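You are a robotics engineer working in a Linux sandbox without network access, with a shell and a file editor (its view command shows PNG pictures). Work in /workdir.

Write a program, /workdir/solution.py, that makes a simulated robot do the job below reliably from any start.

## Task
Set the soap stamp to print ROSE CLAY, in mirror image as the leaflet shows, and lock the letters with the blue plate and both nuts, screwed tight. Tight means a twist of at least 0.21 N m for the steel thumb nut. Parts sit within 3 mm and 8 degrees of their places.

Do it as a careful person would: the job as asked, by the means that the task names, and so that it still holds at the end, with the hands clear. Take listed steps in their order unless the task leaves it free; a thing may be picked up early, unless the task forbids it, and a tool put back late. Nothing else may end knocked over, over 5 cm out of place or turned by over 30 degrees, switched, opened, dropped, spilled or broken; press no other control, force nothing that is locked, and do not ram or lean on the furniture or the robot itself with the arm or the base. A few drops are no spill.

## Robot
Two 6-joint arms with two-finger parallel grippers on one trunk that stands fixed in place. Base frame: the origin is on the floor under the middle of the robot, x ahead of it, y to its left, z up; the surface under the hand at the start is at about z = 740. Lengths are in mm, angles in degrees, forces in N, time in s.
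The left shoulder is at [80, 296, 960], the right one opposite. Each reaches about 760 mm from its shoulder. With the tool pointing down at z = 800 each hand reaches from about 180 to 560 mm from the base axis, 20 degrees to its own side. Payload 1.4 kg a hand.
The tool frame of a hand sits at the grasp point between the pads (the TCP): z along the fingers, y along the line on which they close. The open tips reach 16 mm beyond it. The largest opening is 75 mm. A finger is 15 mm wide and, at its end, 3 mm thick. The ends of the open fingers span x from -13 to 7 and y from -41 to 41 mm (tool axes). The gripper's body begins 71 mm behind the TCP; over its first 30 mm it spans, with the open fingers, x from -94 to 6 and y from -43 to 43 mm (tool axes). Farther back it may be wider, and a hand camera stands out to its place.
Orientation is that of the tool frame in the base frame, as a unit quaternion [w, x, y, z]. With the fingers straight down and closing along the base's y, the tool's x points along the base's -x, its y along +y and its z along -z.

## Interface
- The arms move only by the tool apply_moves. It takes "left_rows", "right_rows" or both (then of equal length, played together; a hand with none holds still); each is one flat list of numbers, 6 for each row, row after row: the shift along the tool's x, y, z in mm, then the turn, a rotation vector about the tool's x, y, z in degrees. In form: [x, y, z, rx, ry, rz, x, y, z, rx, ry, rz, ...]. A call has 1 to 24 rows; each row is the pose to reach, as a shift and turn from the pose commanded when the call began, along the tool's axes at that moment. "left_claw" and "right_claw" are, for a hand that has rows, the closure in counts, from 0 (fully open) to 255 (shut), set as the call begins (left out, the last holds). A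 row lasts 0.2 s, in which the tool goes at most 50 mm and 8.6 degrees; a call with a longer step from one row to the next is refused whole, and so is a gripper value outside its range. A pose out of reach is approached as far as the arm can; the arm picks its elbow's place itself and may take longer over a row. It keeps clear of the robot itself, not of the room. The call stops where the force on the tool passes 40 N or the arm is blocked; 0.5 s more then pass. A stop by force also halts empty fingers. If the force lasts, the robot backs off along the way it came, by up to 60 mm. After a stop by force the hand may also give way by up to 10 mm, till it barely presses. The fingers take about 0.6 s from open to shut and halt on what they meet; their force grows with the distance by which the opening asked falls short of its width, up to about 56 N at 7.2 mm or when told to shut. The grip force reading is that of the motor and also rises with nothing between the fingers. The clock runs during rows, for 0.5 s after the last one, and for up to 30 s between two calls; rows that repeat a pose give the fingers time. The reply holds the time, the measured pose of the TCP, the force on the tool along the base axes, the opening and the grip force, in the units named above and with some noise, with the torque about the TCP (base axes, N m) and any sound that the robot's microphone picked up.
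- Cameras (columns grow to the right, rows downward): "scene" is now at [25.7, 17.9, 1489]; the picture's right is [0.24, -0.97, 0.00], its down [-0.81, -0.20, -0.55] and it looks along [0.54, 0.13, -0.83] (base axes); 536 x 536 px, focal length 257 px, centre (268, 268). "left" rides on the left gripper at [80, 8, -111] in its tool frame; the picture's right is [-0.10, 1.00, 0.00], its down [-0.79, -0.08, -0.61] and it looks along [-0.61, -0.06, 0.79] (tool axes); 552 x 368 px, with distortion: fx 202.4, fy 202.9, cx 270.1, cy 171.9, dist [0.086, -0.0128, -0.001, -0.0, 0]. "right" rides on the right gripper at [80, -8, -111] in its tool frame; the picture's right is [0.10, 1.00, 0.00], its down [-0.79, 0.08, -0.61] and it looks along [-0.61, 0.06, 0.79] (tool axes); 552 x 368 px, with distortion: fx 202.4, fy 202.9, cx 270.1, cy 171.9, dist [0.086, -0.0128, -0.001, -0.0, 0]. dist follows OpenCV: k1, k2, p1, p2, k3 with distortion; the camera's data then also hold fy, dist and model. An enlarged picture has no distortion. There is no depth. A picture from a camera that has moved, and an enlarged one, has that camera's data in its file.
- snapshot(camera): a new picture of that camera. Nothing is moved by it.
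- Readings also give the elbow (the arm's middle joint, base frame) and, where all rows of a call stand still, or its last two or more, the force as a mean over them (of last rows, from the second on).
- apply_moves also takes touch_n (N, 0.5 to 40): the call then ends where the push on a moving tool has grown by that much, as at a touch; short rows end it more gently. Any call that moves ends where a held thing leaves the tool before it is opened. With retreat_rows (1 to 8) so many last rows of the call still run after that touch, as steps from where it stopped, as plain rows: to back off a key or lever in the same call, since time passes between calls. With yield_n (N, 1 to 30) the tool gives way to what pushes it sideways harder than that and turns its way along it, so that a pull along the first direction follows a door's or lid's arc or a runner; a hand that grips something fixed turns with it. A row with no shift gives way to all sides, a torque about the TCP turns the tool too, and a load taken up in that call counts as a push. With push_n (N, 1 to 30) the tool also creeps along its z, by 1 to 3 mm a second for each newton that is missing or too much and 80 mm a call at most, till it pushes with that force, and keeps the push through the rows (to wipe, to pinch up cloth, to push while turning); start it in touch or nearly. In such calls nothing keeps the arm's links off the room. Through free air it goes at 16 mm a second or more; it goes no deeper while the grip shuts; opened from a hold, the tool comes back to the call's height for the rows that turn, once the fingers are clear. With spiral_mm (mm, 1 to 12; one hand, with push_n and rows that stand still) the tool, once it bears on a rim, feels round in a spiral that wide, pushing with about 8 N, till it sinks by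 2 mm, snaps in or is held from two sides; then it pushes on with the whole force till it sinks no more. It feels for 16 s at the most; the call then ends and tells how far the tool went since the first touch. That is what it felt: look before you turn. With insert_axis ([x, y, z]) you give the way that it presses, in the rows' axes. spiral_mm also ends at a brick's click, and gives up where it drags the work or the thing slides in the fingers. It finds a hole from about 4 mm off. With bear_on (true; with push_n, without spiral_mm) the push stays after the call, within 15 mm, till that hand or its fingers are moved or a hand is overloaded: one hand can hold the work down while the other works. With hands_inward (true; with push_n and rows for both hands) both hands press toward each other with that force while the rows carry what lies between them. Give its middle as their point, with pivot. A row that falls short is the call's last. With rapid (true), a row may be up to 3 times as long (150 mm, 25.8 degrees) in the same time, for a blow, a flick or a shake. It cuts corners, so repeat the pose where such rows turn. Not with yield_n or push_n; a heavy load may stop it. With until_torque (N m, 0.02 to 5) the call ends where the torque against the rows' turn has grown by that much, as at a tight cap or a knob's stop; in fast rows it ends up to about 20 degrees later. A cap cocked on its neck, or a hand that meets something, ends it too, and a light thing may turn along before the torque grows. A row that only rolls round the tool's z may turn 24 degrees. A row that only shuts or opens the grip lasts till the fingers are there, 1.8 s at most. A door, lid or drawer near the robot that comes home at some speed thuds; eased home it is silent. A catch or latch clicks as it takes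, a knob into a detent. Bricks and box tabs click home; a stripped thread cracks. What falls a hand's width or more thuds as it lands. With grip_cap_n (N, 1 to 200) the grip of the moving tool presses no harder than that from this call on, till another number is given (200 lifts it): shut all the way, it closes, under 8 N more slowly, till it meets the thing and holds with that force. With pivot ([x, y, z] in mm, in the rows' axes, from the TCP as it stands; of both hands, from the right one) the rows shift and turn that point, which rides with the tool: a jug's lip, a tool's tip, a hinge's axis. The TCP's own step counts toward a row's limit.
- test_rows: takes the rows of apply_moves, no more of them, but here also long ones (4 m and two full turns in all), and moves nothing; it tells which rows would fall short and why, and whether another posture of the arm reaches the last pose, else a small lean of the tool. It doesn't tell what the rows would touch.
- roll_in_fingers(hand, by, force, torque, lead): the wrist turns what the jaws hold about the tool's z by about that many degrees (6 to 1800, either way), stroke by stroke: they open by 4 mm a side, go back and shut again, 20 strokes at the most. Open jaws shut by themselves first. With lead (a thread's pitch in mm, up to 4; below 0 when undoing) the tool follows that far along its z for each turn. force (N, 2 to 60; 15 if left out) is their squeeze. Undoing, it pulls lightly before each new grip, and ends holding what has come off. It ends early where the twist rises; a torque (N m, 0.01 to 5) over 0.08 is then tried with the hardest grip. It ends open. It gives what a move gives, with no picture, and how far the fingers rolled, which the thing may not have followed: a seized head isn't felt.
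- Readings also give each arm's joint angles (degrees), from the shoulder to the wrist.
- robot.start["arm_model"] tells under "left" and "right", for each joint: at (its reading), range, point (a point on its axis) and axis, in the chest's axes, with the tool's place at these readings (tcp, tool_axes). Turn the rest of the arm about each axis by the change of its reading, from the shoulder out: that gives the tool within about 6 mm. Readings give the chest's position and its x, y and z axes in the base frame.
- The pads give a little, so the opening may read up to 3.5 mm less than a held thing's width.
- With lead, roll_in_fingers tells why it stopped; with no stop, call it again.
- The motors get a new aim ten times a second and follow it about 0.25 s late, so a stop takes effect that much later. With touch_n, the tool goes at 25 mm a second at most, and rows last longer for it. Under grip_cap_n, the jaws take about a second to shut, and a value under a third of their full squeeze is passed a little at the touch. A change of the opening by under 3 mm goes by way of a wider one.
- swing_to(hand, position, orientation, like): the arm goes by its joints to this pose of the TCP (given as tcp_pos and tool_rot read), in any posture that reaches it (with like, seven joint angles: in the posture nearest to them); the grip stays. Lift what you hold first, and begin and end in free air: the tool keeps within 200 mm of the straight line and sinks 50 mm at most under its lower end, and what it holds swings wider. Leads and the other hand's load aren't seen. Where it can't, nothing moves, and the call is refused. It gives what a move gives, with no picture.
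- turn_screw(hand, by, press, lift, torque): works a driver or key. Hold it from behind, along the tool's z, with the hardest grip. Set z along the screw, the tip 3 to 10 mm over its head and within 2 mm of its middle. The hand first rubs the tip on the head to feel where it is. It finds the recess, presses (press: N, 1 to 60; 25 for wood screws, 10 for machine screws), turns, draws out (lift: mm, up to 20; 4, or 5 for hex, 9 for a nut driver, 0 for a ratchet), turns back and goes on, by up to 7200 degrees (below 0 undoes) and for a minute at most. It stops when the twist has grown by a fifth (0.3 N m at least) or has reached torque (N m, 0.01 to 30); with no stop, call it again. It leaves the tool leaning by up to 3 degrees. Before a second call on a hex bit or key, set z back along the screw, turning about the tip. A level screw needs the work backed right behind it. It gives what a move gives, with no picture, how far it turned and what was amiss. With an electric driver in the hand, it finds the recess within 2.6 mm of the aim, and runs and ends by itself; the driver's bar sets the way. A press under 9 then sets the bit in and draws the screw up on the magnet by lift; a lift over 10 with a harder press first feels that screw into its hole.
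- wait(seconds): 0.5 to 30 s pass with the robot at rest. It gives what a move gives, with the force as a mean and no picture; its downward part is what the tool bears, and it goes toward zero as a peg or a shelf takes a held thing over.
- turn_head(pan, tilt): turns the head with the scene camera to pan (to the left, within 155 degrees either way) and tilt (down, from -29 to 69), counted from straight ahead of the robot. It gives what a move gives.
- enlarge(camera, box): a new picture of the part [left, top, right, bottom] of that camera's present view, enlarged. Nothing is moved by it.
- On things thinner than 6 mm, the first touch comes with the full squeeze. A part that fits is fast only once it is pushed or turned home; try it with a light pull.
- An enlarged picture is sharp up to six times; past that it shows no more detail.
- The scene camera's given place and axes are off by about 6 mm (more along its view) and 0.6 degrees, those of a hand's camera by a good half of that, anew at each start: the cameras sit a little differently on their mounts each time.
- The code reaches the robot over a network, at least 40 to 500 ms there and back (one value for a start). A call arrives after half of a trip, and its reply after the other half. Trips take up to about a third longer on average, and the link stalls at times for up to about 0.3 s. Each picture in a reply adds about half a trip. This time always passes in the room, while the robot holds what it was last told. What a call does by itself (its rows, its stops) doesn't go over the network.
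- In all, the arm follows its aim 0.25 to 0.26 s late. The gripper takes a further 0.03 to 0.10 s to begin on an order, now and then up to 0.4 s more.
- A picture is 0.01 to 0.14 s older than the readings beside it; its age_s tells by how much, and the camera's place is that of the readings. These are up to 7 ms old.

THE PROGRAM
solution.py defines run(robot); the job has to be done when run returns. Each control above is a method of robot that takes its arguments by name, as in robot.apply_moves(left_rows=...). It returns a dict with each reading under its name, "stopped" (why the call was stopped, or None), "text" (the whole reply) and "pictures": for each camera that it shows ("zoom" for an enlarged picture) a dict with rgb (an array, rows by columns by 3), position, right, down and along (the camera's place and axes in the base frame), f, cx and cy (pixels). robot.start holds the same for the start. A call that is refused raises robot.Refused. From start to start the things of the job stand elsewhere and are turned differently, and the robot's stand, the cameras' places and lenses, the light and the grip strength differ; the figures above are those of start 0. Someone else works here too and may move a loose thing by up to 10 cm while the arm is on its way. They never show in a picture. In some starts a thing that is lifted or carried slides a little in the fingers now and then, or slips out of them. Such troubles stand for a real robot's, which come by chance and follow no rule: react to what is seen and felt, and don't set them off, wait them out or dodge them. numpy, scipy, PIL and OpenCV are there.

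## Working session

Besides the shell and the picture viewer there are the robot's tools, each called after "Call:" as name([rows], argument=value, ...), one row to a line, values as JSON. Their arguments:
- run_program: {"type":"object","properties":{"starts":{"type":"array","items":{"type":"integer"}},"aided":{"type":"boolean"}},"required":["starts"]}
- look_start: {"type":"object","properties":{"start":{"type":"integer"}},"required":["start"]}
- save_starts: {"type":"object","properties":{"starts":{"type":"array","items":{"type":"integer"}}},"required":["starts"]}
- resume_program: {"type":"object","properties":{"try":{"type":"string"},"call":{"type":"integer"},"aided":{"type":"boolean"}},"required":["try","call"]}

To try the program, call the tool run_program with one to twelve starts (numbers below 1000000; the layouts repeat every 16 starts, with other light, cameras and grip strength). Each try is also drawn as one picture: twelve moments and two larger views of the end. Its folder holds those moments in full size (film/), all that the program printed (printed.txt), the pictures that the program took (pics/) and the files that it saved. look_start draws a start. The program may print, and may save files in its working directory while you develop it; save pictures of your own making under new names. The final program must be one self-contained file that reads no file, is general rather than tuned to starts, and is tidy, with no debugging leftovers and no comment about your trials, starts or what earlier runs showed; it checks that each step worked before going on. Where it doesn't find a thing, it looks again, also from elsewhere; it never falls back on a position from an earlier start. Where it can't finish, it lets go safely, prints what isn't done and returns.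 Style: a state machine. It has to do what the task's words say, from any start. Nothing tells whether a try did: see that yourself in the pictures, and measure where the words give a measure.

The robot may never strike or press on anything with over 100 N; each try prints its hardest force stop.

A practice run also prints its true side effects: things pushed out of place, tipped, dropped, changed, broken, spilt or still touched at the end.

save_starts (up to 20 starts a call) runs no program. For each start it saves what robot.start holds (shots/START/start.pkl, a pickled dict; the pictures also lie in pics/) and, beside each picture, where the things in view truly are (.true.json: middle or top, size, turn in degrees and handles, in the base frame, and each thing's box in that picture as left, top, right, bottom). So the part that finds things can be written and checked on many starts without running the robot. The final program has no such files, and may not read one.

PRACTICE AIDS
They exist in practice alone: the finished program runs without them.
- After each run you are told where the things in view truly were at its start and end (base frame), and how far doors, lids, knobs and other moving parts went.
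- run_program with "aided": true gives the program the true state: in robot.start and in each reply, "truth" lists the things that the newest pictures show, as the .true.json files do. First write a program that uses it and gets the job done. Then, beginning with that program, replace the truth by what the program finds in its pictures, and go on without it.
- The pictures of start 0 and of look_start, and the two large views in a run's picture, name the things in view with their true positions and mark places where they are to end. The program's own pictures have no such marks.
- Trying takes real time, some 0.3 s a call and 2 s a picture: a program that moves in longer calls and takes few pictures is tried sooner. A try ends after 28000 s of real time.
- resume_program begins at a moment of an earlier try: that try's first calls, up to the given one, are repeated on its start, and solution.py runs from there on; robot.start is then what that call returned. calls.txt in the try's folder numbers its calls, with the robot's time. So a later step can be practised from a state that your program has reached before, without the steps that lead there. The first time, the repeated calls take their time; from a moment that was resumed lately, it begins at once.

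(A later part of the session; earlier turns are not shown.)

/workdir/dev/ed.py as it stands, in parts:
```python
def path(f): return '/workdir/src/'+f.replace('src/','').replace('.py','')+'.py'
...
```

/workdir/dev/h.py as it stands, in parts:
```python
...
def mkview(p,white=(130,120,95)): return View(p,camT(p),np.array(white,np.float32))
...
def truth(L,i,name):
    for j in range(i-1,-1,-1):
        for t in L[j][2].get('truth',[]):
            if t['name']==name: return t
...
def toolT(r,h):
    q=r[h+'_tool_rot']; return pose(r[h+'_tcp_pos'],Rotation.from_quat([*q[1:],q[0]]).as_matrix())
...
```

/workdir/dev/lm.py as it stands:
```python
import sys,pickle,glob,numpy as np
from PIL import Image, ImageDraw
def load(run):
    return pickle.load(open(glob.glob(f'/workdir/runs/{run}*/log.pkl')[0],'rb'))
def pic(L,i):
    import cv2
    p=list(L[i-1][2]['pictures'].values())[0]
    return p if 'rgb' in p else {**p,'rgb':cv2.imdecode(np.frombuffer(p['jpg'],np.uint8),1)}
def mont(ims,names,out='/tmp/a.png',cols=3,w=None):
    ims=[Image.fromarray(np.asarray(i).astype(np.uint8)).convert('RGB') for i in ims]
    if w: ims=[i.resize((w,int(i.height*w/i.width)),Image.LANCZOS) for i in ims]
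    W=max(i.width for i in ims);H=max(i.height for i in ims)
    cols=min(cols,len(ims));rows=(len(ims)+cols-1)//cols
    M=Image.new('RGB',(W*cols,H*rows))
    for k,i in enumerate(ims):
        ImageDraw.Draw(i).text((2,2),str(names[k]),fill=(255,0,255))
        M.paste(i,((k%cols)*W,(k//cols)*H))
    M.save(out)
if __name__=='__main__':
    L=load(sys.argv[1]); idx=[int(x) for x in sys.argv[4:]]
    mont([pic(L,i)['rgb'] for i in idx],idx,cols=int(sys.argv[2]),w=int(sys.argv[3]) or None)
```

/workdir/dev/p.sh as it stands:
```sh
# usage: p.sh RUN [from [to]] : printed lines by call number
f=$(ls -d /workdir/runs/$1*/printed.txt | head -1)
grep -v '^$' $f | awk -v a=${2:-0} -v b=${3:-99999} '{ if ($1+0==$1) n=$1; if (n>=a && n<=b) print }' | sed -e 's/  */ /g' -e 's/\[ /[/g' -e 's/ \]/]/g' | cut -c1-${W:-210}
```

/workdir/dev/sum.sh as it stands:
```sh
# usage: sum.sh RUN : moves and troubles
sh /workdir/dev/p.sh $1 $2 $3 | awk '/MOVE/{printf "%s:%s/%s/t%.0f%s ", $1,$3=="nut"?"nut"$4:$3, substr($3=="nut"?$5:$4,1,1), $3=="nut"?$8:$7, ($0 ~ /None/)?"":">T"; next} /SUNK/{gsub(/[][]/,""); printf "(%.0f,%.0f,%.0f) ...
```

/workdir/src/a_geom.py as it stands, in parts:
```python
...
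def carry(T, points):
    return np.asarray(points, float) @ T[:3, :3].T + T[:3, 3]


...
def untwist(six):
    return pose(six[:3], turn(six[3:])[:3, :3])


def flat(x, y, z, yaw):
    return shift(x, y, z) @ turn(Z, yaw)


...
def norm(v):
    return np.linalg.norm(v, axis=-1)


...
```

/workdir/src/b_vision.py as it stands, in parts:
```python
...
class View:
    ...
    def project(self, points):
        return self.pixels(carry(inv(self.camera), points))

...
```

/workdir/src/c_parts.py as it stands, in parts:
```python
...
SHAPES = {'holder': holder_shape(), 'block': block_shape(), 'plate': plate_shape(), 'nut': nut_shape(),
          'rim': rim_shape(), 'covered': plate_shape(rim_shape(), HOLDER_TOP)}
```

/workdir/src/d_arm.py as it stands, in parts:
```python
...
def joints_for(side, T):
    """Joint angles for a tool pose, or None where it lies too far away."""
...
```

```bash
cd /workdir; for s in 0 5 10 14; do echo "== $s"; sh dev/sum.sh 022_start$s; done; for s in 0 5 14; do sh dev/p.sh 022_start$s | grep 'PULL\|TWIST\|plate height\|PRESSED\| stud ' | cut -c1-150; echo; done
```

```text
== 0
2:SURVEY 16:DRAG 18:DRAG 
   !! drag: stopped in row 5 (left hand): the arm was blocked; the commanded pose is now the measured one
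27:SURVEY 38:DRAG 50:SURVEY 61:R/l/t20 (1,1,-1) 76:O/l/t40>T 86:O/l/t20 (2,0,-1) 99:S/l/t30 (-2,-0,1) 114:E/l/t20>T 128:E/l/t20 (2,0,-0) 142:C/l/t10 (0,1,-2) 155:L/l/t20 (1,1,-2) 170:A/l/t20 (0,1,-1) 183:Y/l/t48>T 192:Y/l/t10 (0,1,-1) 206:SURVEY 217:plate/r/t10>T 219:plate/r/t10>T 
   !! set_down: plate does not get down to the table
231:SURVEY 242:plate/l/t0 (2,1,-1) 264:nut1/l/t10 (1,1,6) 279:TIGHTEN 310:nut2/l/t10 
   !! pick: nut 2 is not where it was
314:SURVEY 325:nut2/l/t10 (0,1,6) 340:TIGHTEN 369:TIGHTEN 376:SURVEY 
== 5
2:SURVEY 16:R/l/t30 (-4,-0,-0) 31:O/l/t30 34:O/l/t30 (2,-0,1) 49:S/l/t20 (1,-0,-1) 64:E/l/t30 (-4,-1,1) 77:C/l/t30 (-4,-0,1) 90:L/l/t20>T 99:L/r/t20 (-1,-0,0) 117:A/l/t20>T 128:A/l/t20 (-3,0,0) 142:Y/l/t20 (-2,-1,-1) 157:SURVEY 168:plate/r/t40 (-2,-1,-1) 187:nut1/r/t10 (2,-0,6) 202:TIGHTEN 228:nut2/l/t10>T 239:nut2/r/t10 (0,-2,5) 255:TIGHTEN 281:TIGHTEN 289:SURVEY 
== 10
2:SURVEY 16:DRAG 18:DRAG 
   !! drag: stopped in row 5 (left hand): the arm was blocked; the commanded pose is now the measured one
27:SURVEY 38:R/l/t20 (1,2,-2) 52:O/l/t20 
   !! pick: the hand does not get there
55:SURVEY 66:O/l/t20 (17,-2,-2) 
   !! set_letter: O is not seen in its pocket
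87:SURVEY 98:S/l/t56>T 109:S/l/t20 
   !! pick: S is not where it was
113:SURVEY 
   !! not seen: S
124:SURVEY 
   !! not seen: S
136:SURVEY 
   !! survey: the hand does not get there
139:SURVEY 
   !! survey: the hand does not get there
143:SURVEY 
   !! survey: the hand does not get there

   !! not done: S, E, C, L, A, Y, plate, nut 1, nut 2

== 14
2:SURVEY 16:R/l/t20 (3,1,1) 31:O/l/t40>T 43:O/l/t20 (-1,-1,0) 57:S/r/t30 (-2,0,-2) 73:E/l/t40>T 85:E/r/t20 (-1,2,-1) 100:C/r/t56>T 109:C/l/t20 (1,1,-1) 123:L/l/t20 (-0,2,-1) 139:A/l/t20 (-0,2,-1) 154:Y/r/t20 (1,1,-2) 168:SURVEY 179:plate/r/t10 
   !! set_plate: stopped in row 12 (right hand): the force on the tool passed its limit at 40 N (the readings are fr
192:SURVEY 203:plate/r/t10 (2,-1,-0) 219:nut1/r/t10 (1,0,6) 234:TIGHTEN 262:nut2/r/t40>T 271:nut2/l/t10 (1,2,6) 289:TIGHTEN 317:TIGHTEN 325:SURVEY 
261 PRESSED [-0.22 0.2 1.11 0.04 -0.03 0.06]
264 plate height -0.58
277 PULL [-14.79 16.79 0.] [-0.9 1.8 1.5] 0.09 [3.25 0.5 7.1 -0.95 -0.31 131.87]
307 TWIST [0.05, 0.02, 0.37]
308 TWIST [0.06, 0.29, 0.46]
310 stud 72.0 0.86 0.0 [-0.08 -0.18 0.89]
325 stud 72.0 0.85 0.0 [-0.12 -0.06 0.97]
325 stud -72.0 0.42 0.86 [0.23 -0.06 3.41]
338 PULL [36.2 -23.83 0.] [1.5 -3.5 2.8] 0.07 [-3.7 2.03 8.21 0.64 0.5 117.19]
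366 TWIST [0.12, 0.12, 0.36]
367 TWIST [0.36, 0.28, 0.41]
369 stud -72.0 0.85 0.0 [-0.01 -0.17 0.48]
374 TWIST [0.08, 0.32, 0.43]
376 stud 72.0 0.87 0.0 [-0.09 -0.29 0.76]
387 stud 72.0 0.91 0.0 [-0.11 -0.06 1.]
387 stud -72.0 0.86 0.0 [0.32 -0.11 -0.]

184 PRESSED [-0.05 0.02 -0.43 -0.01 -0.19 0.12]
187 plate height -0.27
200 PULL [-21.5 7.26 0.] [-2.8 1.3 0.7] 0.14 [-0.73 0.04 6.4 -0.12 -0.88 -43.1]
226 TWIST [-0.22, 0.39, 0.59]
228 stud -72.0 0.91 0.0 [0.2 0.16 -0.16]
253 PULL [40.55 -2.48 0.] [3. -0.4 1.6] 0.07 [3.63 -1.31 6.35 0.17 -1.67 -58.76]
279 TWIST [-0.1, 0.42, 0.43]
281 stud 72.0 0.88 0.0 [0.6 0.91 0.34]
287 TWIST [-0.04, 0.19, 0.43]
289 stud -72.0 0.99 0.0 [1.07 1.23 -0.16]
300 stud 72.0 0.97 0.0 [-0.08 0.17 1.32]
300 stud -72.0 0.93 0.0 [-0.31 0.17 2.35]

216 PRESSED [-4.17 -2.6 0.38 0.44 -0.59 -0.15]
219 plate height -0.27
232 PULL [6.55 -21.65 0.] [0.9 -3.8 1.6] 0.17 [-3.08 -0.54 7.24 -0.63 0.41 -155.11]
260 TWIST [0.01, 0.1, 0.47]
262 stud -72.0 0.99 0.0 [0.31 0.34 0.06]
287 PULL [4.37 24. 0.] [0.1 3.2 1.5] 0.13 [4.65 1.49 7.13 -1.11 -0.21 145.64]
315 TWIST [-0.12, -0.31, 0.45]
317 stud 72.0 0.95 0.0 [0.61 0.2 1.04]
323 TWIST [0.05, 0.13, 0.43]
325 stud -72.0 0.94 0.0 [0.1 0.39 0.06]
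336 stud 72.0 0.91 0.0 [0.05 0.14 1.32]
336 stud -72.0 0.91 0.0 [-0.19 0.01 0.52]
```

View /workdir/runs/022_start5/film.png

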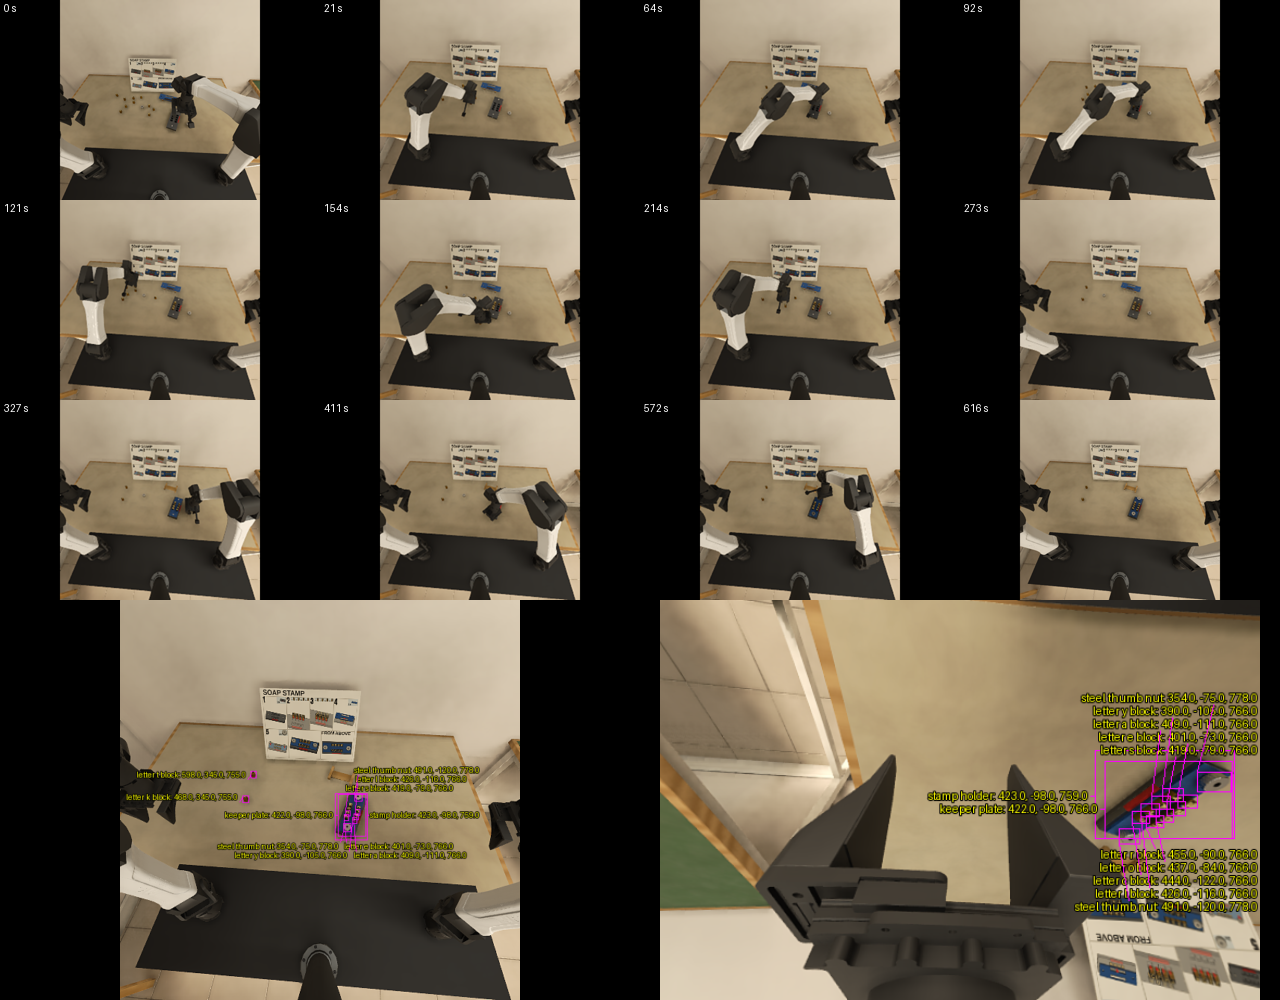

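```bash
cd /workdir && sh dev/p.sh 022_start10 22 148 | grep -v 'letter [ROSECLAY] .*brass\|innov\|refit\|STATE\| plate 0' | cut -c1-190
```

```text
22 21.8s l n3 {'grip_cap_n': 200, 'left_claw': 255} [471.8 128.9 780.1] err [-1. 1.4 0.3] [0.1 0.7 0.2] F [-1.4 1.1 0.9] op 7.3 
23 23.7s l n7 {} [463.3 133.6 779.7] err [82.6 -53.3 20.1] [-11. -17.9 -3.6] F [10.9 -8.6 0.1] op 7.9 
23 DRAG [-8.09 5.88 0.] [-14.15 12.31 0.] [-2.46 -3.01 -0.74] -1.05
24 25.2s l n5 {} [416.3 163.8 777.8] err [88.9 -57.6 15.4] [-12.4 -19. -3.5] F [10.1 -9.2 2.7] op 7.3 
24 DRAG [-10.35 7.85 0.] [0.29 5.71 0.] [-1.36 -0. 0.04] -3.87
25 26.8s l n5 {} [387.8 186.9 778.5] err [96. -60. 13.2] [-13.1 -19.5 -4.] F [13.4 -11. 0.2] op 7.3 
25 DRAG [-10.31 8.76 0.] [-3.59 6.08 0.] [-1.49 -0.29 -0.21] -3.11
26 28.9s l n5 {} [359.9 214.3 782.] err [107.8 -57.7 13.8] [-13.1 -22. -4.] F [1.1 -0.1 2.1] op 7.3 stopped in row 5 (left hand): the arm was blocked; the commanded pose is now the measured 
drag: stopped in row 5 (left hand): the arm was blocked; the commanded pose is now the measured one
27 30.8s l n7 {'left_claw': 196} [354. 215.2 839.] err [-6.6 1.2 -7.2] [0.2 2.2 -0.1] F [0.3 -0.1 0.] op 17.4 {'stops so far': 1}
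28 34.6s l n16 {'left_claw': 0} [250.3 479.2 960.6] err [0.3 -0.8 0.6] [-0.6 -0.1 -0.3] F [-0.1 -0.8 -1.1] op 75.0 {'stops so far': 1}
38 SURVEY holder(426,174,740,149) plate(626,-117,756,86) rest(626,-117,740,86) K(467,343,740,-90) T(597,343,740,-89) Y(574,217,740,-137) C(430,316,740,149) E(475,261,740,-82) O(625,214,740,1
38 MOVE R left 0.09 tilt 19.99 None
39 42.0s l n12 {'left_claw': 133} [499.2 336.1 807.8] err [-1. 3.2 0.3] [0.3 -0. 0.9] F [-2.7 0. 1.1] op 36.0 {'stops so far': 1}
40 sight R 15 0.8 66 [10.01 -2.07 -0.29 0.24 0.38 -0.14]
41 43.9s l n6 {} [499.4 334.7 777.] err [0.5 0.3 3.4] [-0.1 -0.2 0.] F [0.8 -1.1 0.4] op 36.0 {'stops so far': 1}
42 44.9s l n2 {} [498.1 337.9 773.6] err [0.4 1.7 3.2] [0. -0.3 0.1] F [-4.2 -0.4 2.7] op 36.0 {'stops so far': 1}
43 47.2s l n8 {'grip_cap_n': 200, 'left_claw': 255} [496.1 337.4 842.5] err [-2.7 1. -1.4] [-0. 0.4 0.1] F [-0.6 -1.2 -1.5] op 13.0 {'stops so far': 1}
44 50.0s l n11 {} [380.2 181.5 828.2] err [-1.8 0.5 0.9] [-0.1 0. 0.1] F [0.2 -0.1 1.7] op 13.0 {'stops so far': 1}
45 held R 0.74 40 [3.6 0.1 1.35 0.01 0.98 -0.11] open 13.0
46 sight holder 12 0.87 185 [1.89 3.49 8.74 -0.63 0.39 0.45]
47 51.9s l n5 {} [384.4 178. 805.3] err [-1.9 0.7 1.] [0.1 0. -0.3] F [0.3 0.7 0.4] op 13.0 {'stops so far': 1}
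48 sight holder 8 0.81 156 [0.23 0.98 0. -0.11 -0.54 -0.21]
48 hover est-plan [0.6 -0.9 0.2] true-est [-1. 0.6 -0.3] tilt 17/16
49 56.5s l n19 {} [389. 172.2 781.] err [16.5 -8.1 12.1] [-1.7 -3.7 -0.3] F [2.2 -0.9 2.2] op 13.0 {'stops so far': 1}
49 SUNK [1.46 1.52 -2.24 0.2 -0.46 -0.21]
50 57.4s l n2 {} [389.9 171.9 781.9] err [0.9 -0.3 1.] [0. -0.2 0.1] F [1.2 -0.1 -2.2] op 13.0 {'stops so far': 1}
51 59.6s l n7 {'left_claw': 180} [389.3 174.9 830.7] err [0.6 2.6 -0.1] [0.1 -0.2 0.3] F [-0.8 0. -3.4] op 22.1 {'stops so far': 1}
52 sight holder 8 0.97 173 [0.1 -1.7 -1.74 0.21 -0.2 0.1]
52 MOVE O left 0.31 tilt 20.01 None
53 63.0s l n13 {'left_claw': 133} [607.5 216. 797.9] err [-7.5 2.1 -10.1] [0.2 1.4 -0.2] F [-4. 0.3 -0.7] op 36.0 {'stops so far': 1}
54 64.3s l n3 {} [623.2 212.4 818.4] err [7.9 -1.5 11.8] [-0.4 -1.9 -0.] F [-5.6 1.4 -0.4] op 36.0 {'stops so far': 1}
pick: the hand does not get there
55 66.5s l n8 {'left_claw': 99} [623.5 212. 843.7] err [0.4 -0.5 3.5] [0.1 -0.2 0.] F [-4.2 0.6 -0.4] op 46.0 {'stops so far': 1}
56 70.1s l n15 {'left_claw': 0} [252.7 479.1 966.3] err [2.8 -1.1 6.4] [0.6 0.1 0.1] F [4.8 3.1 3.6] op 75.0 {'stops so far': 1}
66 SURVEY holder(426,174,740,149) plate(626,-117,756,86) rest(626,-117,740,86) R*(392,174,751,149) K(467,343,740,-90) T(597,343,740,-89) Y(574,217,740,-137) C(430,316,740,149) E(475,261,740,
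66 MOVE O left 0.3 tilt 20.01 None
67 78.1s l n16 {'left_claw': 133} [614.9 210.8 803.4] err [0. -3.2 -4.3] [-0. 0.6 0.1] F [7.4 -1. -0.4] op 36.0 {'stops so far': 1}
68 sight O 15 0.84 66 [5.77 0.57 1.48 -0.21 -0.57 0.51]
69 80.0s l n6 {} [624.5 214. 779.3] err [0.9 -2.6 2.3] [-0.1 -0.1 0.1] F [13.1 -2.5 -0.7] op 36.0 {'stops so far': 1}
70 81.1s l n2 {} [623. 214.4 770.8] err [0.2 -2.4 -0.8] [-0.1 0.2 0.] F [13.8 -2.6 -1.9] op 36.0 {'stops so far': 1}
71 82.0s l n2 {} [623.5 215.1 773.7] err [0. -1.5 -1.] [-0.1 0.1 0.] F [10.6 -3.4 -0.5] op 36.0 {'stops so far': 1}
72 84.5s l n8 {'grip_cap_n': 200, 'left_claw': 255} [624. 215.7 852.3] err [0.4 -0.9 13.] [-0.3 -1.4 0.1] F [-14.1 2.6 -2.3] op 13.0 {'stops so far': 1}
73 87.3s l n11 {} [413.7 162.1 824.9] err [1.5 0. -4.8] [-0.2 1.2 0.2] F [1.2 -0.8 1.7] op 13.0 {'stops so far': 1}
74 held O 0.88 38 [1.53 0. 2.86 -0.03 -1.54 -0.] open 13.0
75 sight holder 12 0.29 171 [-8.9 7.85 -24.4 -0.48 -3.59 0.32]
76 sight holder 40 0.73 175 [21.62 7.92 -20.63 0.94 -4.91 0.06]
77 89.9s l n7 {} [386.9 170.8 827.2] err [-0.3 1.6 -0.1] [0. 0.9 -0.] F [0.2 -0.3 4.2] op 13.0 {'stops so far': 1}
78 held O 0.69 38 [0.53 0.02 -0.47 -0.17 0.14 0.11] open 13.0
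79 sight holder 12 0.76 139 [-1.83 -5.06 13.03 1.8 -0.03 1.97]
80 91.8s l n5 {} [389.2 171. 820.1] err [-4.4 0.9 14.4] [-0.2 0.8 -0.2] F [-2.1 0.5 10.5] op 13.0 {'stops so far': 1}
81 sight holder 8 0.77 144 [4.51 1.56 5.26 2.18 -0.18 0.44]
81 hover est-plan [1.4 2.7 13.3] true-est [16.1 -0.2 -3.4] tilt 17/18
82 96.3s l n19 {} [398.3 165.8 780.] err [28.5 -16.6 13.] [-3.3 -6.2 -0.4] F [0.1 -0.7 2.3] op 13.0 {'stops so far': 1}
82 SUNK [17.22 -1.6 -2.14 -0.28 -2.68 -0.15]
83 97.3s l n2 {} [400.8 165. 780.8] err [2.4 -0.8 1.] [-0.1 -0.5 -0.2] F [-0.1 1. 4.] op 13.0 {'stops so far': 1}
84 99.5s l n7 {'left_claw': 180} [395.2 165.8 824.1] err [-2.9 -0.3 -6.8] [0.4 0.6 -0.2] F [0.3 0.2 -0.7] op 22.1 {'stops so far': 1}
85 sight holder 8 0.73 163 [-0.58 0.86 0.8 0.66 0.33 0.7]
set_letter: O is not seen in its pocket
86 100.6s l n2 {} [394.8 165.8 822.8] err [-0.3 -0.2 -1.2] [-0. 0.3 -0.] F [0. 0.3 0.3] op 22.1 {'stops so far': 1}
87 102.7s l n7 {'left_claw': 146} [391.6 167.6 835.3] err [-3.3 1.5 -5.5] [0.4 1. -0.1] F [0. 0.4 -1.9] op 31.9 {'stops so far': 1}
88 105.9s l n13 {'left_claw': 0} [248. 479.8 955.4] err [-2.1 -0.2 -4.9] [-0.3 0.5 0.1] F [5.5 2.1 1.1] op 75.0 {'stops so far': 1}
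98 SURVEY holder(426,174,740,149) plate(626,-117,756,86) rest(626,-117,740,86) R*(392,174,751,149) O*(409,164,751,149) K(467,343,740,-90) T(597,343,740,-89) Y(574,217,740,-137) C(430,316,740
98 MOVE S left 3.94 tilt 56.0 [373.85 20. 740. 0. 0. 30.]
99 114.9s l n20 {'left_claw': 133} [669. 58.6 810.3] err [1.7 -0.8 -0.4] [0. 0.1 -0.1] F [-1.4 0.6 0.7] op 36.0 {'stops so far': 1}
100 sight S 15 0.95 64 [-0.38 3.16 1.38 -0.63 -0.21 0.82]
101 117.0s l n7 {} [662.8 59.7 771.4] err [0. 1.5 0.4] [0.1 0.3 -0.3] F [0.5 -0.7 0.6] op 36.0 {'stops so far': 1}
102 118.0s l n2 {} [664. 57.9 769.] err [-0.1 1.9 -1.5] [0.1 0.5 -0.3] F [-3.8 1.7 0.9] op 36.0 {'stops so far': 1}
103 120.4s l n8 {'grip_cap_n': 200, 'left_claw': 255} [661.9 58.8 820.3] err [-1.6 2.4 -10.7] [0.5 1.1 0.1] F [5.6 -2.7 -2.2] op 13.2 {'stops so far': 1}
104 124.3s l n17 {} [368.5 30.7 806.7] err [-1.4 4.1 -2.2] [0.4 0.6 0.6] F [-0.5 0.5 1.4] op 13.2 {'stops so far': 1}
105 held S 0.98 30 [-0.19 3.48 -0.56 1.66 0.34 0.06] open 13.2
106 126.5s l n7 {} [369.9 21.5 769.1] err [-3. 1.3 -1.2] [0.5 0.4 0.1] F [0.1 0.3 0.1] op 13.2 {'stops so far': 1}
107 128.6s l n7 {'left_claw': 133} [369.9 22.4 812.7] err [-2.9 2. -2.6] [0.4 0.2 0.1] F [0.1 -0.3 -1.] op 36.1 {'stops so far': 1}
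108 sight S 15 0.21 64 [-0.92 9.92 6.97 0.16 0.95 0.57]
109 sight S 40 0.74 43 [-0.62 28.66 -12.05 2.64 0.02 -1.2]
109 MOVE S left 0.08 tilt 20.0 None
110 133.6s l n19 {'left_claw': 133} [351.5 41.9 807.8] err [0.7 -1.5 0.7] [-0.6 0.2 -0.3] F [-0.4 0.9 1.2] op 36.1 {'stops so far': 1}
111 sight S 15 0.4 66 [-2.86 -5.09 -12.1 -1.07 -0.06 1.1]
112 sight S 40 0.53 59 [28.15 -7.73 -46.09 0.8 -0.55 0.97]
pick: S is not where it was
113 136.1s l n7 {'left_claw': 98} [350.8 44.5 842.3] err [-0.1 1.1 -2.6] [0.3 0. -0.] F [0.4 -0.3 -0.8] op 46.2 {'stops so far': 1}
114 139.7s l n15 {'left_claw': 0} [252.3 481.9 961.2] err [2.3 1.9 1.3] [0.4 -0. 0.2] F [2.9 1.9 1.3] op 75.0 {'stops so far': 1}
124 SURVEY holder(426,174,740,149) plate(626,-117,756,86) rest(626,-117,740,86) R*(392,174,751,149) O*(409,164,751,149) K(467,343,740,-90) T(597,343,740,-89) Y(574,217,740,-137) C(430,316,74
not seen: S
125 145.8s l n5 {'left_claw': 0} [151.5 559.3 959.7] err [1.6 -0.7 -0.4] [-0.1 0. -0.1] F [-0.5 -2.2 -0.5] op 75.0 {'stops so far': 1}
126 147.2s r n4 {'right_claw': 0} [149.4 -562. 959.9] err [-0.6 -2. -0.1] [-0.6 0.2 -0.3] F [-1.3 0.9 -0.8] op 75.0 {'stops so far': 1}
136 SURVEY holder(426,174,740,149) plate(626,-117,756,86) rest(626,-117,740,86) R*(392,174,751,149) O*(409,164,751,149) K(467,343,740,-90) T(597,343,740,-89) Y(574,217,740,-137) C(430,316,74
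not seen: S
137 153.4s l n6 {'left_claw': 0} [339.1 569.8 1014.7] err [9. 9.9 -3.4] [2.3 -2.8 -0.2] F [-4.8 -3.4 -4.9] op 75.0 {'stops so far': 1}
138 154.1s l n3 {} [342.2 571.5 1019.7] err [12.1 11.6 2.2] [3.1 -3.6 -0.2] F [-0.9 -0.9 -2.5] op 75.0 {'left hand out of reach, approached as far as the arm can': 'row 1 (row 1: joint 4 at 
138 REACH out of reach, approached as far as the arm can: row 1 (row 1: joint 4 at its end (1 is at the shoulder); short by 6.0 mm and 2.0 d
survey: the hand does not get there
139 155.9s l n6 {'left_claw': 0} [342.2 571.6 1019.6] err [0. 0.1 -0.1] [-0. 0. -0.] F [-1.9 -1.1 -3.5] op 75.0 {'stops so far': 1}
140 156.6s l n2 {'left_claw': 0} [342. 571.5 1017.7] err [11.9 11.6 -0.1] [2.9 -3.2 -0.2] F [-0.2 0.1 -2.4] op 75.0 {'left hand out of reach, approached as far as the arm can': 'row 1 (row 1
140 REACH out of reach, approached as far as the arm can: row 1 (row 1: joint 4 at its end (1 is at the shoulder); short by 14.0 mm and 4.0 
141 157.4s l n3 {} [337.2 567. 1014.7] err [7.1 7. -3.7] [2.1 -2.3 -0.2] F [2.1 2.7 -0.7] op 75.0 {'left hand out of reach, approached as far as the arm can': 'row 1 (row 1: joint 4 at its e
141 REACH out of reach, approached as far as the arm can: row 1 (row 1: joint 4 at its end (1 is at the shoulder); short by 14.0 mm and 4.0 
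142 159.0s r n6 {'right_claw': 0} [293.1 -530.4 1017.9] err [-36.9 29.6 -2.1] [-0.3 -0.2 0.3] F [-2.6 2.2 -1.3] op 75.0 {'right hand out of reach, approached as far as the arm can': 'row 5 (
142 REACH out of reach, approached as far as the arm can: row 5 (row 5: joint 4 at its end (1 is at the shoulder); short by 17.0 mm and 0.0 
143 159.7s r n3 {} [297.2 -533.1 1017.1] err [-32.8 26.9 -2.9] [-0.3 -0.3 0.3] F [-0.1 -0.1 1.1] op 75.0 {'right hand out of reach, approached as far as the arm can': 'row 1 (row 1: joint 4 
143 REACH out of reach, approached as far as the arm can: row 1 (row 1: joint 4 at its end (1 is at the shoulder); short by 44.0 mm and 1.0 
survey: the hand does not get there
144 160.7s r n3 {'right_claw': 0} [300.1 -530.4 1016.9] err [-29.9 29.6 -3.1] [-0.1 -0.2 -0.1] F [1.5 -2.8 1.4] op 75.0 {'right hand out of reach, approached as far as the arm can': 'row 2 (
144 REACH out of reach, approached as far as the arm can: row 2 (row 2: joint 4 at its end (1 is at the shoulder); short by 11.0 mm and 0.0 
145 161.4s r n3 {} [303.2 -533.6 1016.2] err [-26.8 26.4 -3.8] [-0.1 -0.3 -0.3] F [-3.9 3. -3.2] op 75.0 {'right hand out of reach, approached as far as the arm can': 'row 1 (row 1: joint 4 
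145 REACH out of reach, approached as far as the arm can: row 1 (row 1: joint 4 at its end (1 is at the shoulder); short by 38.0 mm and 0.0 
survey: the hand does not get there
not done: S, E, C, L, A, Y, plate, nut 1, nut 2
146 163.0s l n5 {'left_claw': 0} [230.2 458.6 979.6] err [-19.7 -21.9 16.6] [-4. 4.6 -0.1] F [1.6 2.8 1.6] op 75.0 {'stops so far': 1}
147 164.1s l n3 {} [251.2 480.2 959.3] err [1.2 0.2 -0.3] [0.4 -0.5 0.1] F [1.5 0.4 1.2] op 75.0 {'stops so far': 1}
148 165.5s r n4 {'right_claw': 0} [252.7 -481.8 959.1] err [2.7 -1.8 -0.9] [-0.2 0. 0.1] F [0.4 -1.9 0.8] op 75.0 {'stops so far': 1}
```

```bash
cd /workdir && cat > dev/rest.py <<'E'
import sys; sys.path.insert(0,'/workdir/dev')
from h import *
run=sys.argv[1]; L=load(run); S=pickle.load(open(glob.glob(f'/workdir/runs/{run}*/start.pkl')[0],'rb'))
C={h:toolT(S,h) for h in ('left','right')}
lo,hi=int(sys.argv[2]),int(sys.argv[3])
for i,(c,a,r) in enumerate(L,1):
    if c!='apply_moves': continue
    h='left' if 'left_rows' in a else 'right'; side=1 if h=='left' else -1
    rows=np.array(a[h+'_rows']).reshape(-1,6); P=[C[h]]+[C[h]@untwist(x) for x in rows]; C[h]=P[-1]; R=toolT(r,h)
    if r['stopped']: C[h]=R; print(i,'STOP')
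    q=joints_for(side,C[h]); qr=joints_for(side,R)
    if q is None or qr is None: continue
    Q=[joints_for(side,p) for p in P]; Q=np.array([x for x in Q if x is not None]); d=np.diff(Q,axis=0)
    last=np.array([next((x for x in d[::-1,j] if abs(x)>.05),0) for j in range(6)])
    if lo<=i<=hi and norm(R[:3,3]-C[h][:3,3])<20 and norm(R[:3,3]-C[h][:3,3])>float(sys.argv[4]): print(i,h[0],len(rows),'e',(R[:3,3]-C[h][:3,3]).round(0),'dq',(qr-q).round(1),'last',last.round(0),'q',q[1:4].round(0))
E
python3 dev/rest.py 022_start5 0 200 7; python3 dev/rest.py 022_start14 0 190 7
```

```text
32 l 20 e [ -4.  -0. -14.] dq [ 0.1  1.6 -0.6  0.4  0.6  0.3] last [-4. -1.  9. -9. -2. -4.] q [68. 38. 44.]
40 l 9 e [-5. -1. -7.] dq [-0.  -0.5  2.3 -0.9 -0.1  0. ] last [ 0. -1. -6.  6.  0.  0.] q [62. 41. 47.]
68 l 9 e [-2.  1. -7.] dq [-0.1  0.5  0.4 -0.  -0.2 -0.2] last [ 0. -1. -5.  6.  0.  0.] q [60. 47. 48.]
81 l 9 e [-4.  1. -6.] dq [-0.1  0.3  0.5  0.1 -0.  -0. ] last [ 0. -3. -3.  5.  0.  0.] q [36. 90. 21.]
94 l 9 e [-2.  1. -7.] dq [-0.2  0.2  1.1 -0.6 -0.2  0.1] last [ 0. -1. -6.  6.  0.  0.] q [61. 42. 55.]
148 l 9 e [ 7. -4. -0.] dq [ 0.1  1.1 -2.1 -0.5 -0.   0.2] last [ 0.  0. -7.  7.  0.  0.] q [63. 36. 87.]
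172 r 9 e [ -6.  -4. -14.] dq [-0.1  0.7  1.1  0.3  0.5  0.1] last [ 0. -0. -6.  7.  0.  0.] q [67. 35. 51.]
177 r 24 e [ 6.  9. 10.] dq [ 0.4 -1.2 -0.6 -0.7  0.4  0.1] last [-0. -0.  1.  1.  1. -1.] q [43. 96. 42.]
178 r 23 e [11.  9. 13.] dq [ 0.1 -1.3 -0.9 -0.8  0.7  0.8] last [-1. -0. -0. -2.  3. -0.] q [ 31. 122.   7.]
184 r 24 e [ 2.  5. 14.] dq [ 0.1 -1.7 -0.4  1.  -1.1  0.2] last [-1. -0. -1. -3.  2.  1.] q [51. 80. 51.]
197 r 18 e [15.  1.  8.] dq [-0.2 -0.7 -1.  -0.7  2.4  0.2] last [ 0.  0.  1.  2. -0.  0.] q [ 33. 107.  45.]
198 r 17 e [8. 6. 8.] dq [ 0.3 -1.  -0.7 -0.5  0.5 -0.1] last [-0. -0.  0. -1.  1.  7.] q [ 32. 108.  32.]
199 r 17 e [7. 5. 8.] dq [ 0.2 -0.9 -0.7 -0.4  0.5 -0.6] last [-0.  0. -0.  2. -0.  8.] q [ 33. 106.  44.]
225 STOP
278 STOP
286 STOP
35 l 9 e [-2.  1. -7.] dq [0.  0.4 0.3 0.1 0.2 0.1] last [ 0. -2. -3.  5.  0.  0.] q [56. 57. 26.]
80 l 9 e [-3. -1. -7.] dq [ 0.2  0.7 -0.1  0.4  0.2 -0. ] last [ 0. -2. -4.  6.  0.  0.] q [60. 50. 32.]
104 r 9 e [ -3.  -2. -10.] dq [-0.1  0.5  0.4  0.4 -0.1  0.1] last [ 0. -2. -2.  4.  0.  0.] q [68. 46.  8.]
159 r 8 e [-1. -1. -7.] dq [-0.1  0.9  0.  -0.  -0.2 -0.2] last [ 0. -2. -3.  5.  0.  0.] q [44. 74. 39.]
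185 r 14 e [-4. -3. -7.] dq [-0.2  0.6  0.5  0.3 -0.1  0.1] last [ 1. -0.  1. -1. -0. -6.] q [50. 59. 54.]
190 r 24 e [ 3.  4. 13.] dq [ 0.2 -1.4 -0.4  0.3  0.4 -0. ] last [-1.  0. -1. -1.  1. -1.] q [46. 88. 23.]
191 STOP
259 STOP
314 STOP
322 STOP
```

```bash
cd /workdir && sh dev/p.sh 022_start10 17 86 | grep 'innov\|refit\|sight' | cut -c1-190; python3 dev/lm.py 022_start10 3 500 46 74 75 76 79 81
```

```text
18 sight holder 45 0.97 212 [-23.1 0.56 13.2 -1.46 6.56 0.57]
18 innovation [-4.81 9.07 -9.75 3.09 5.97 -0.57]
18 refit 0.96 [0.32 0.25 0. 0. 0. 0.09] errors [-5.87 8.83 -10.05 3.16 5.57 -0.43] true[-0. -3.]0
20 sight holder 15 0.86 204 [0.4 1.04 0.1 -1.12 0.77 -0.12]
20 innovation [2.62 0.93 0.78 -0.37 1.31 0.12]
20 refit 0.85 [0.36 0.38 0. 0. 0. -0.02] errors [-5.19 9.13 -7.89 2.79 6.23 -0.36] true[-1. -3.]0
40 sight R 15 0.8 66 [10.01 -2.07 -0.29 0.24 0.38 -0.14]
40 innovation [5.12 -9.42 0.27 0.44 0.06 0.14]
40 refit 0.7 [4.09 -0.86 0. 0.01 -0.01 0.01] errors [-6.01 -1.63 -8.38 -0.47 6.54 -0.3] true[-2. 2.]0
46 sight holder 12 0.87 185 [1.89 3.49 8.74 -0.63 0.39 0.45]
46 innovation [4.43 2.78 -8.32 -0.33 0.66 -0.45]
46 refit 0.94 [0.19 1.42 0. 0. 0. 0.24] errors [-0.34 8.21 -19.25 2.98 6.46 -0.54] true[-1. -4.]1
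48 sight holder 8 0.81 156 [0.23 0.98 0. -0.11 -0.54 -0.21]
48 innovation [0.22 1. -0.32 -0.37 -0.41 0.21]
48 refit 0.86 [-0.03 0.6 0. 0. 0. -0.09] errors [-0.18 8.86 -19.05 2.96 6.25 -0.47] true[-2. -5.]1
52 sight holder 8 0.97 173 [0.1 -1.7 -1.74 0.21 -0.2 0.1]
52 innovation [-1.24 -1.56 1.56 0.07 -0.28 -0.1]
52 refit 0.95 [0.47 -1.09 0. 0. 0. -0.02] errors [-3.83 8.23 -12.37 2.37 6.42 -0.45] true[-1. -4.]1
68 sight O 15 0.84 66 [5.77 0.57 1.48 -0.21 -0.57 0.51]
68 innovation [-4.7 -2.25 -1.33 0.02 0.61 -0.51]
68 refit 0.88 [3.03 0.3 0. 0. -0.01 0.58] errors [-8.19 2.8 -11.66 1.14 7. -0.52] true[2. -2.]1
75 sight holder 12 0.29 171 [-8.9 7.85 -24.4 -0.48 -3.59 0.32]
76 sight holder 40 0.73 175 [21.62 7.92 -20.63 0.94 -4.91 0.06]
76 innovation [13.89 -1.26 21.6 -1.76 -4.68 -0.06]
76 refit 0.4 [22.96 7.88 0. 0. 0. -3.4] errors [-4.66 10.85 6.39 3.84 5.78 -1.61] true[-24. 2.]-3
79 sight holder 12 0.76 139 [-1.83 -5.06 13.03 1.8 -0.03 1.97]
79 innovation [-6.16 -4.3 -13.7 1.46 -1.05 -1.97]
79 refit 0.59 [-4.16 -5.26 0. 0. 0. 1.85] errors [-5.98 10.88 1.55 3. 6.52 -1.76] true[-18. 4.]-1
81 sight holder 8 0.77 144 [4.51 1.56 5.26 2.18 -0.18 0.44]
81 innovation [2.81 -3.28 -5.98 1.73 -1.33 -0.44]
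81 refit 0.59 [1.45 -0.38 0. 0. 0. 0.3] errors [-5.11 10.44 0.47 2.92 6.57 -1.76] true[-19. 5.]-1
85 sight holder 8 0.73 163 [-0.58 0.86 0.8 0.66 0.33 0.7]
85 innovation [-0.32 0.12 -1.01 0.73 -0.08 -0.7]
85 refit 0.66 [-0.79 0.54 0. 0. 0. 0.61] errors [-4.52 8.68 -11.83 2.4 6.48 -1.11] true[-18. 4.]-0
```

View /tmp/a.png

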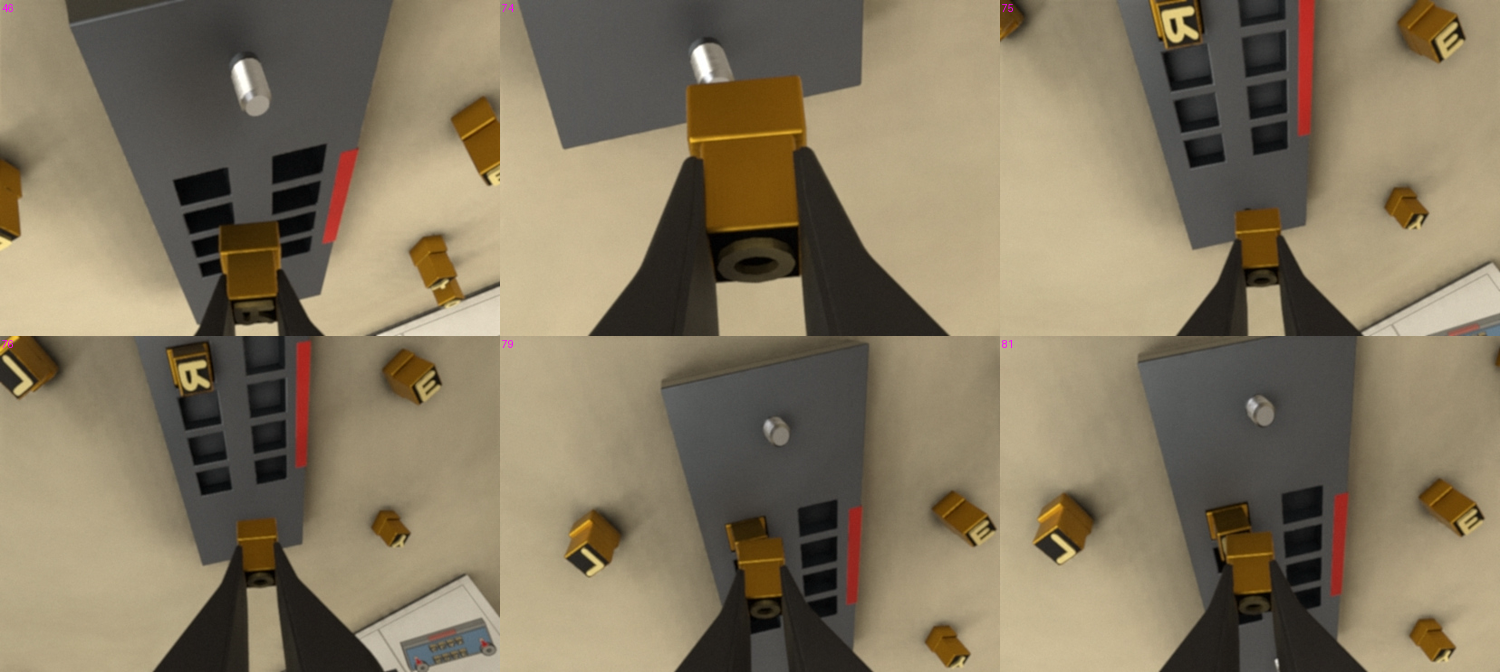

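```bash
cd /workdir && python3 - <<'E'
import sys; sys.path.insert(0,'dev')
from h import *
L=load('022_start10')
ims=[]
for i in (44,72,73,77,80):
    r=L[i-1][2]; print(i,r['clock'],r['left_tcp_pos'],r['left_joint angles'])
for i in (46,74,75,76,79):
    p=pic(L,i); v=mkview(p); t=truth(L,i,'stamp holder'); print(i,np.array(p['position']),np.array(p['along']),p['f'],p['cx'],p['cy'],p.get('age_s'),L[i-1][1],t['centre'],t['yaw'])
    H=flat(*t['centre'][:2],740,t['yaw']); im=np.ascontiguousarray(p['rgb']).copy()
    for q in v.project(carry(H,SHAPES['holder'].at)): cv2.circle(im,tuple(q.astype(int)),1,(0,255,0),-1)
    ims.append(im)
mont(ims,[46,74,75,76,79],cols=3,w=450)
E
```

```text
44 50.0 [383.7, 174.6, 839.3] [25.4, 4.6, 0.0, 143.3, -9.0, 96.4, -9.5]
72 84.5 [632.0, 213.2, 865.0] [9.4, 63.3, 0.0, 35.9, 54.7, 99.6, 27.5]
73 87.3 [417.5, 152.1, 831.8] [27.3, 29.3, 0.0, 102.3, 34.8, 99.7, -6.1]
77 89.9 [391.1, 159.3, 820.0] [28.1, 26.3, 0.0, 110.0, 31.3, 99.2, -7.1]
80 91.8 [395.2, 160.2, 818.3] [28.1, 26.9, 0.0, 109.6, 30.6, 100.5, -5.8]
46 [266.6 237.8 873.3] [ 0.85 -0.48 -0.22] 506.3 264.4 374.6 0.043 {'camera': 'left', 'box': [162, 18, 388, 168]} [426.0, 177.0, 759.0] 148.0
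74 [323.2 195.8 922.2] [ 0.69 -0.34 -0.64] 1022.4 246.7 317.8 0.027 {'camera': 'left', 'box': [221, 109, 331, 182]} [426.0, 177.0, 759.0] 148.0
75 [322.9 196.  922. ] [ 0.69 -0.34 -0.64] 393.8 275.2 320.2 0.021 {'camera': 'left', 'box': [123, 0, 418, 197]} [426.0, 177.0, 759.0] 148.0
76 [323.  196.  922.1] [ 0.69 -0.34 -0.64] 348.9 275.3 281.0 0.045 {'camera': 'left', 'box': [102, 0, 439, 225]} [426.0, 177.0, 759.0] 148.0
79 [300.9 205.5 913. ] [ 0.66 -0.36 -0.66] 396.3 278.7 313.9 0.045 {'camera': 'left', 'box': [122, 5, 415, 200]} [426.0, 177.0, 759.0] 148.0
```

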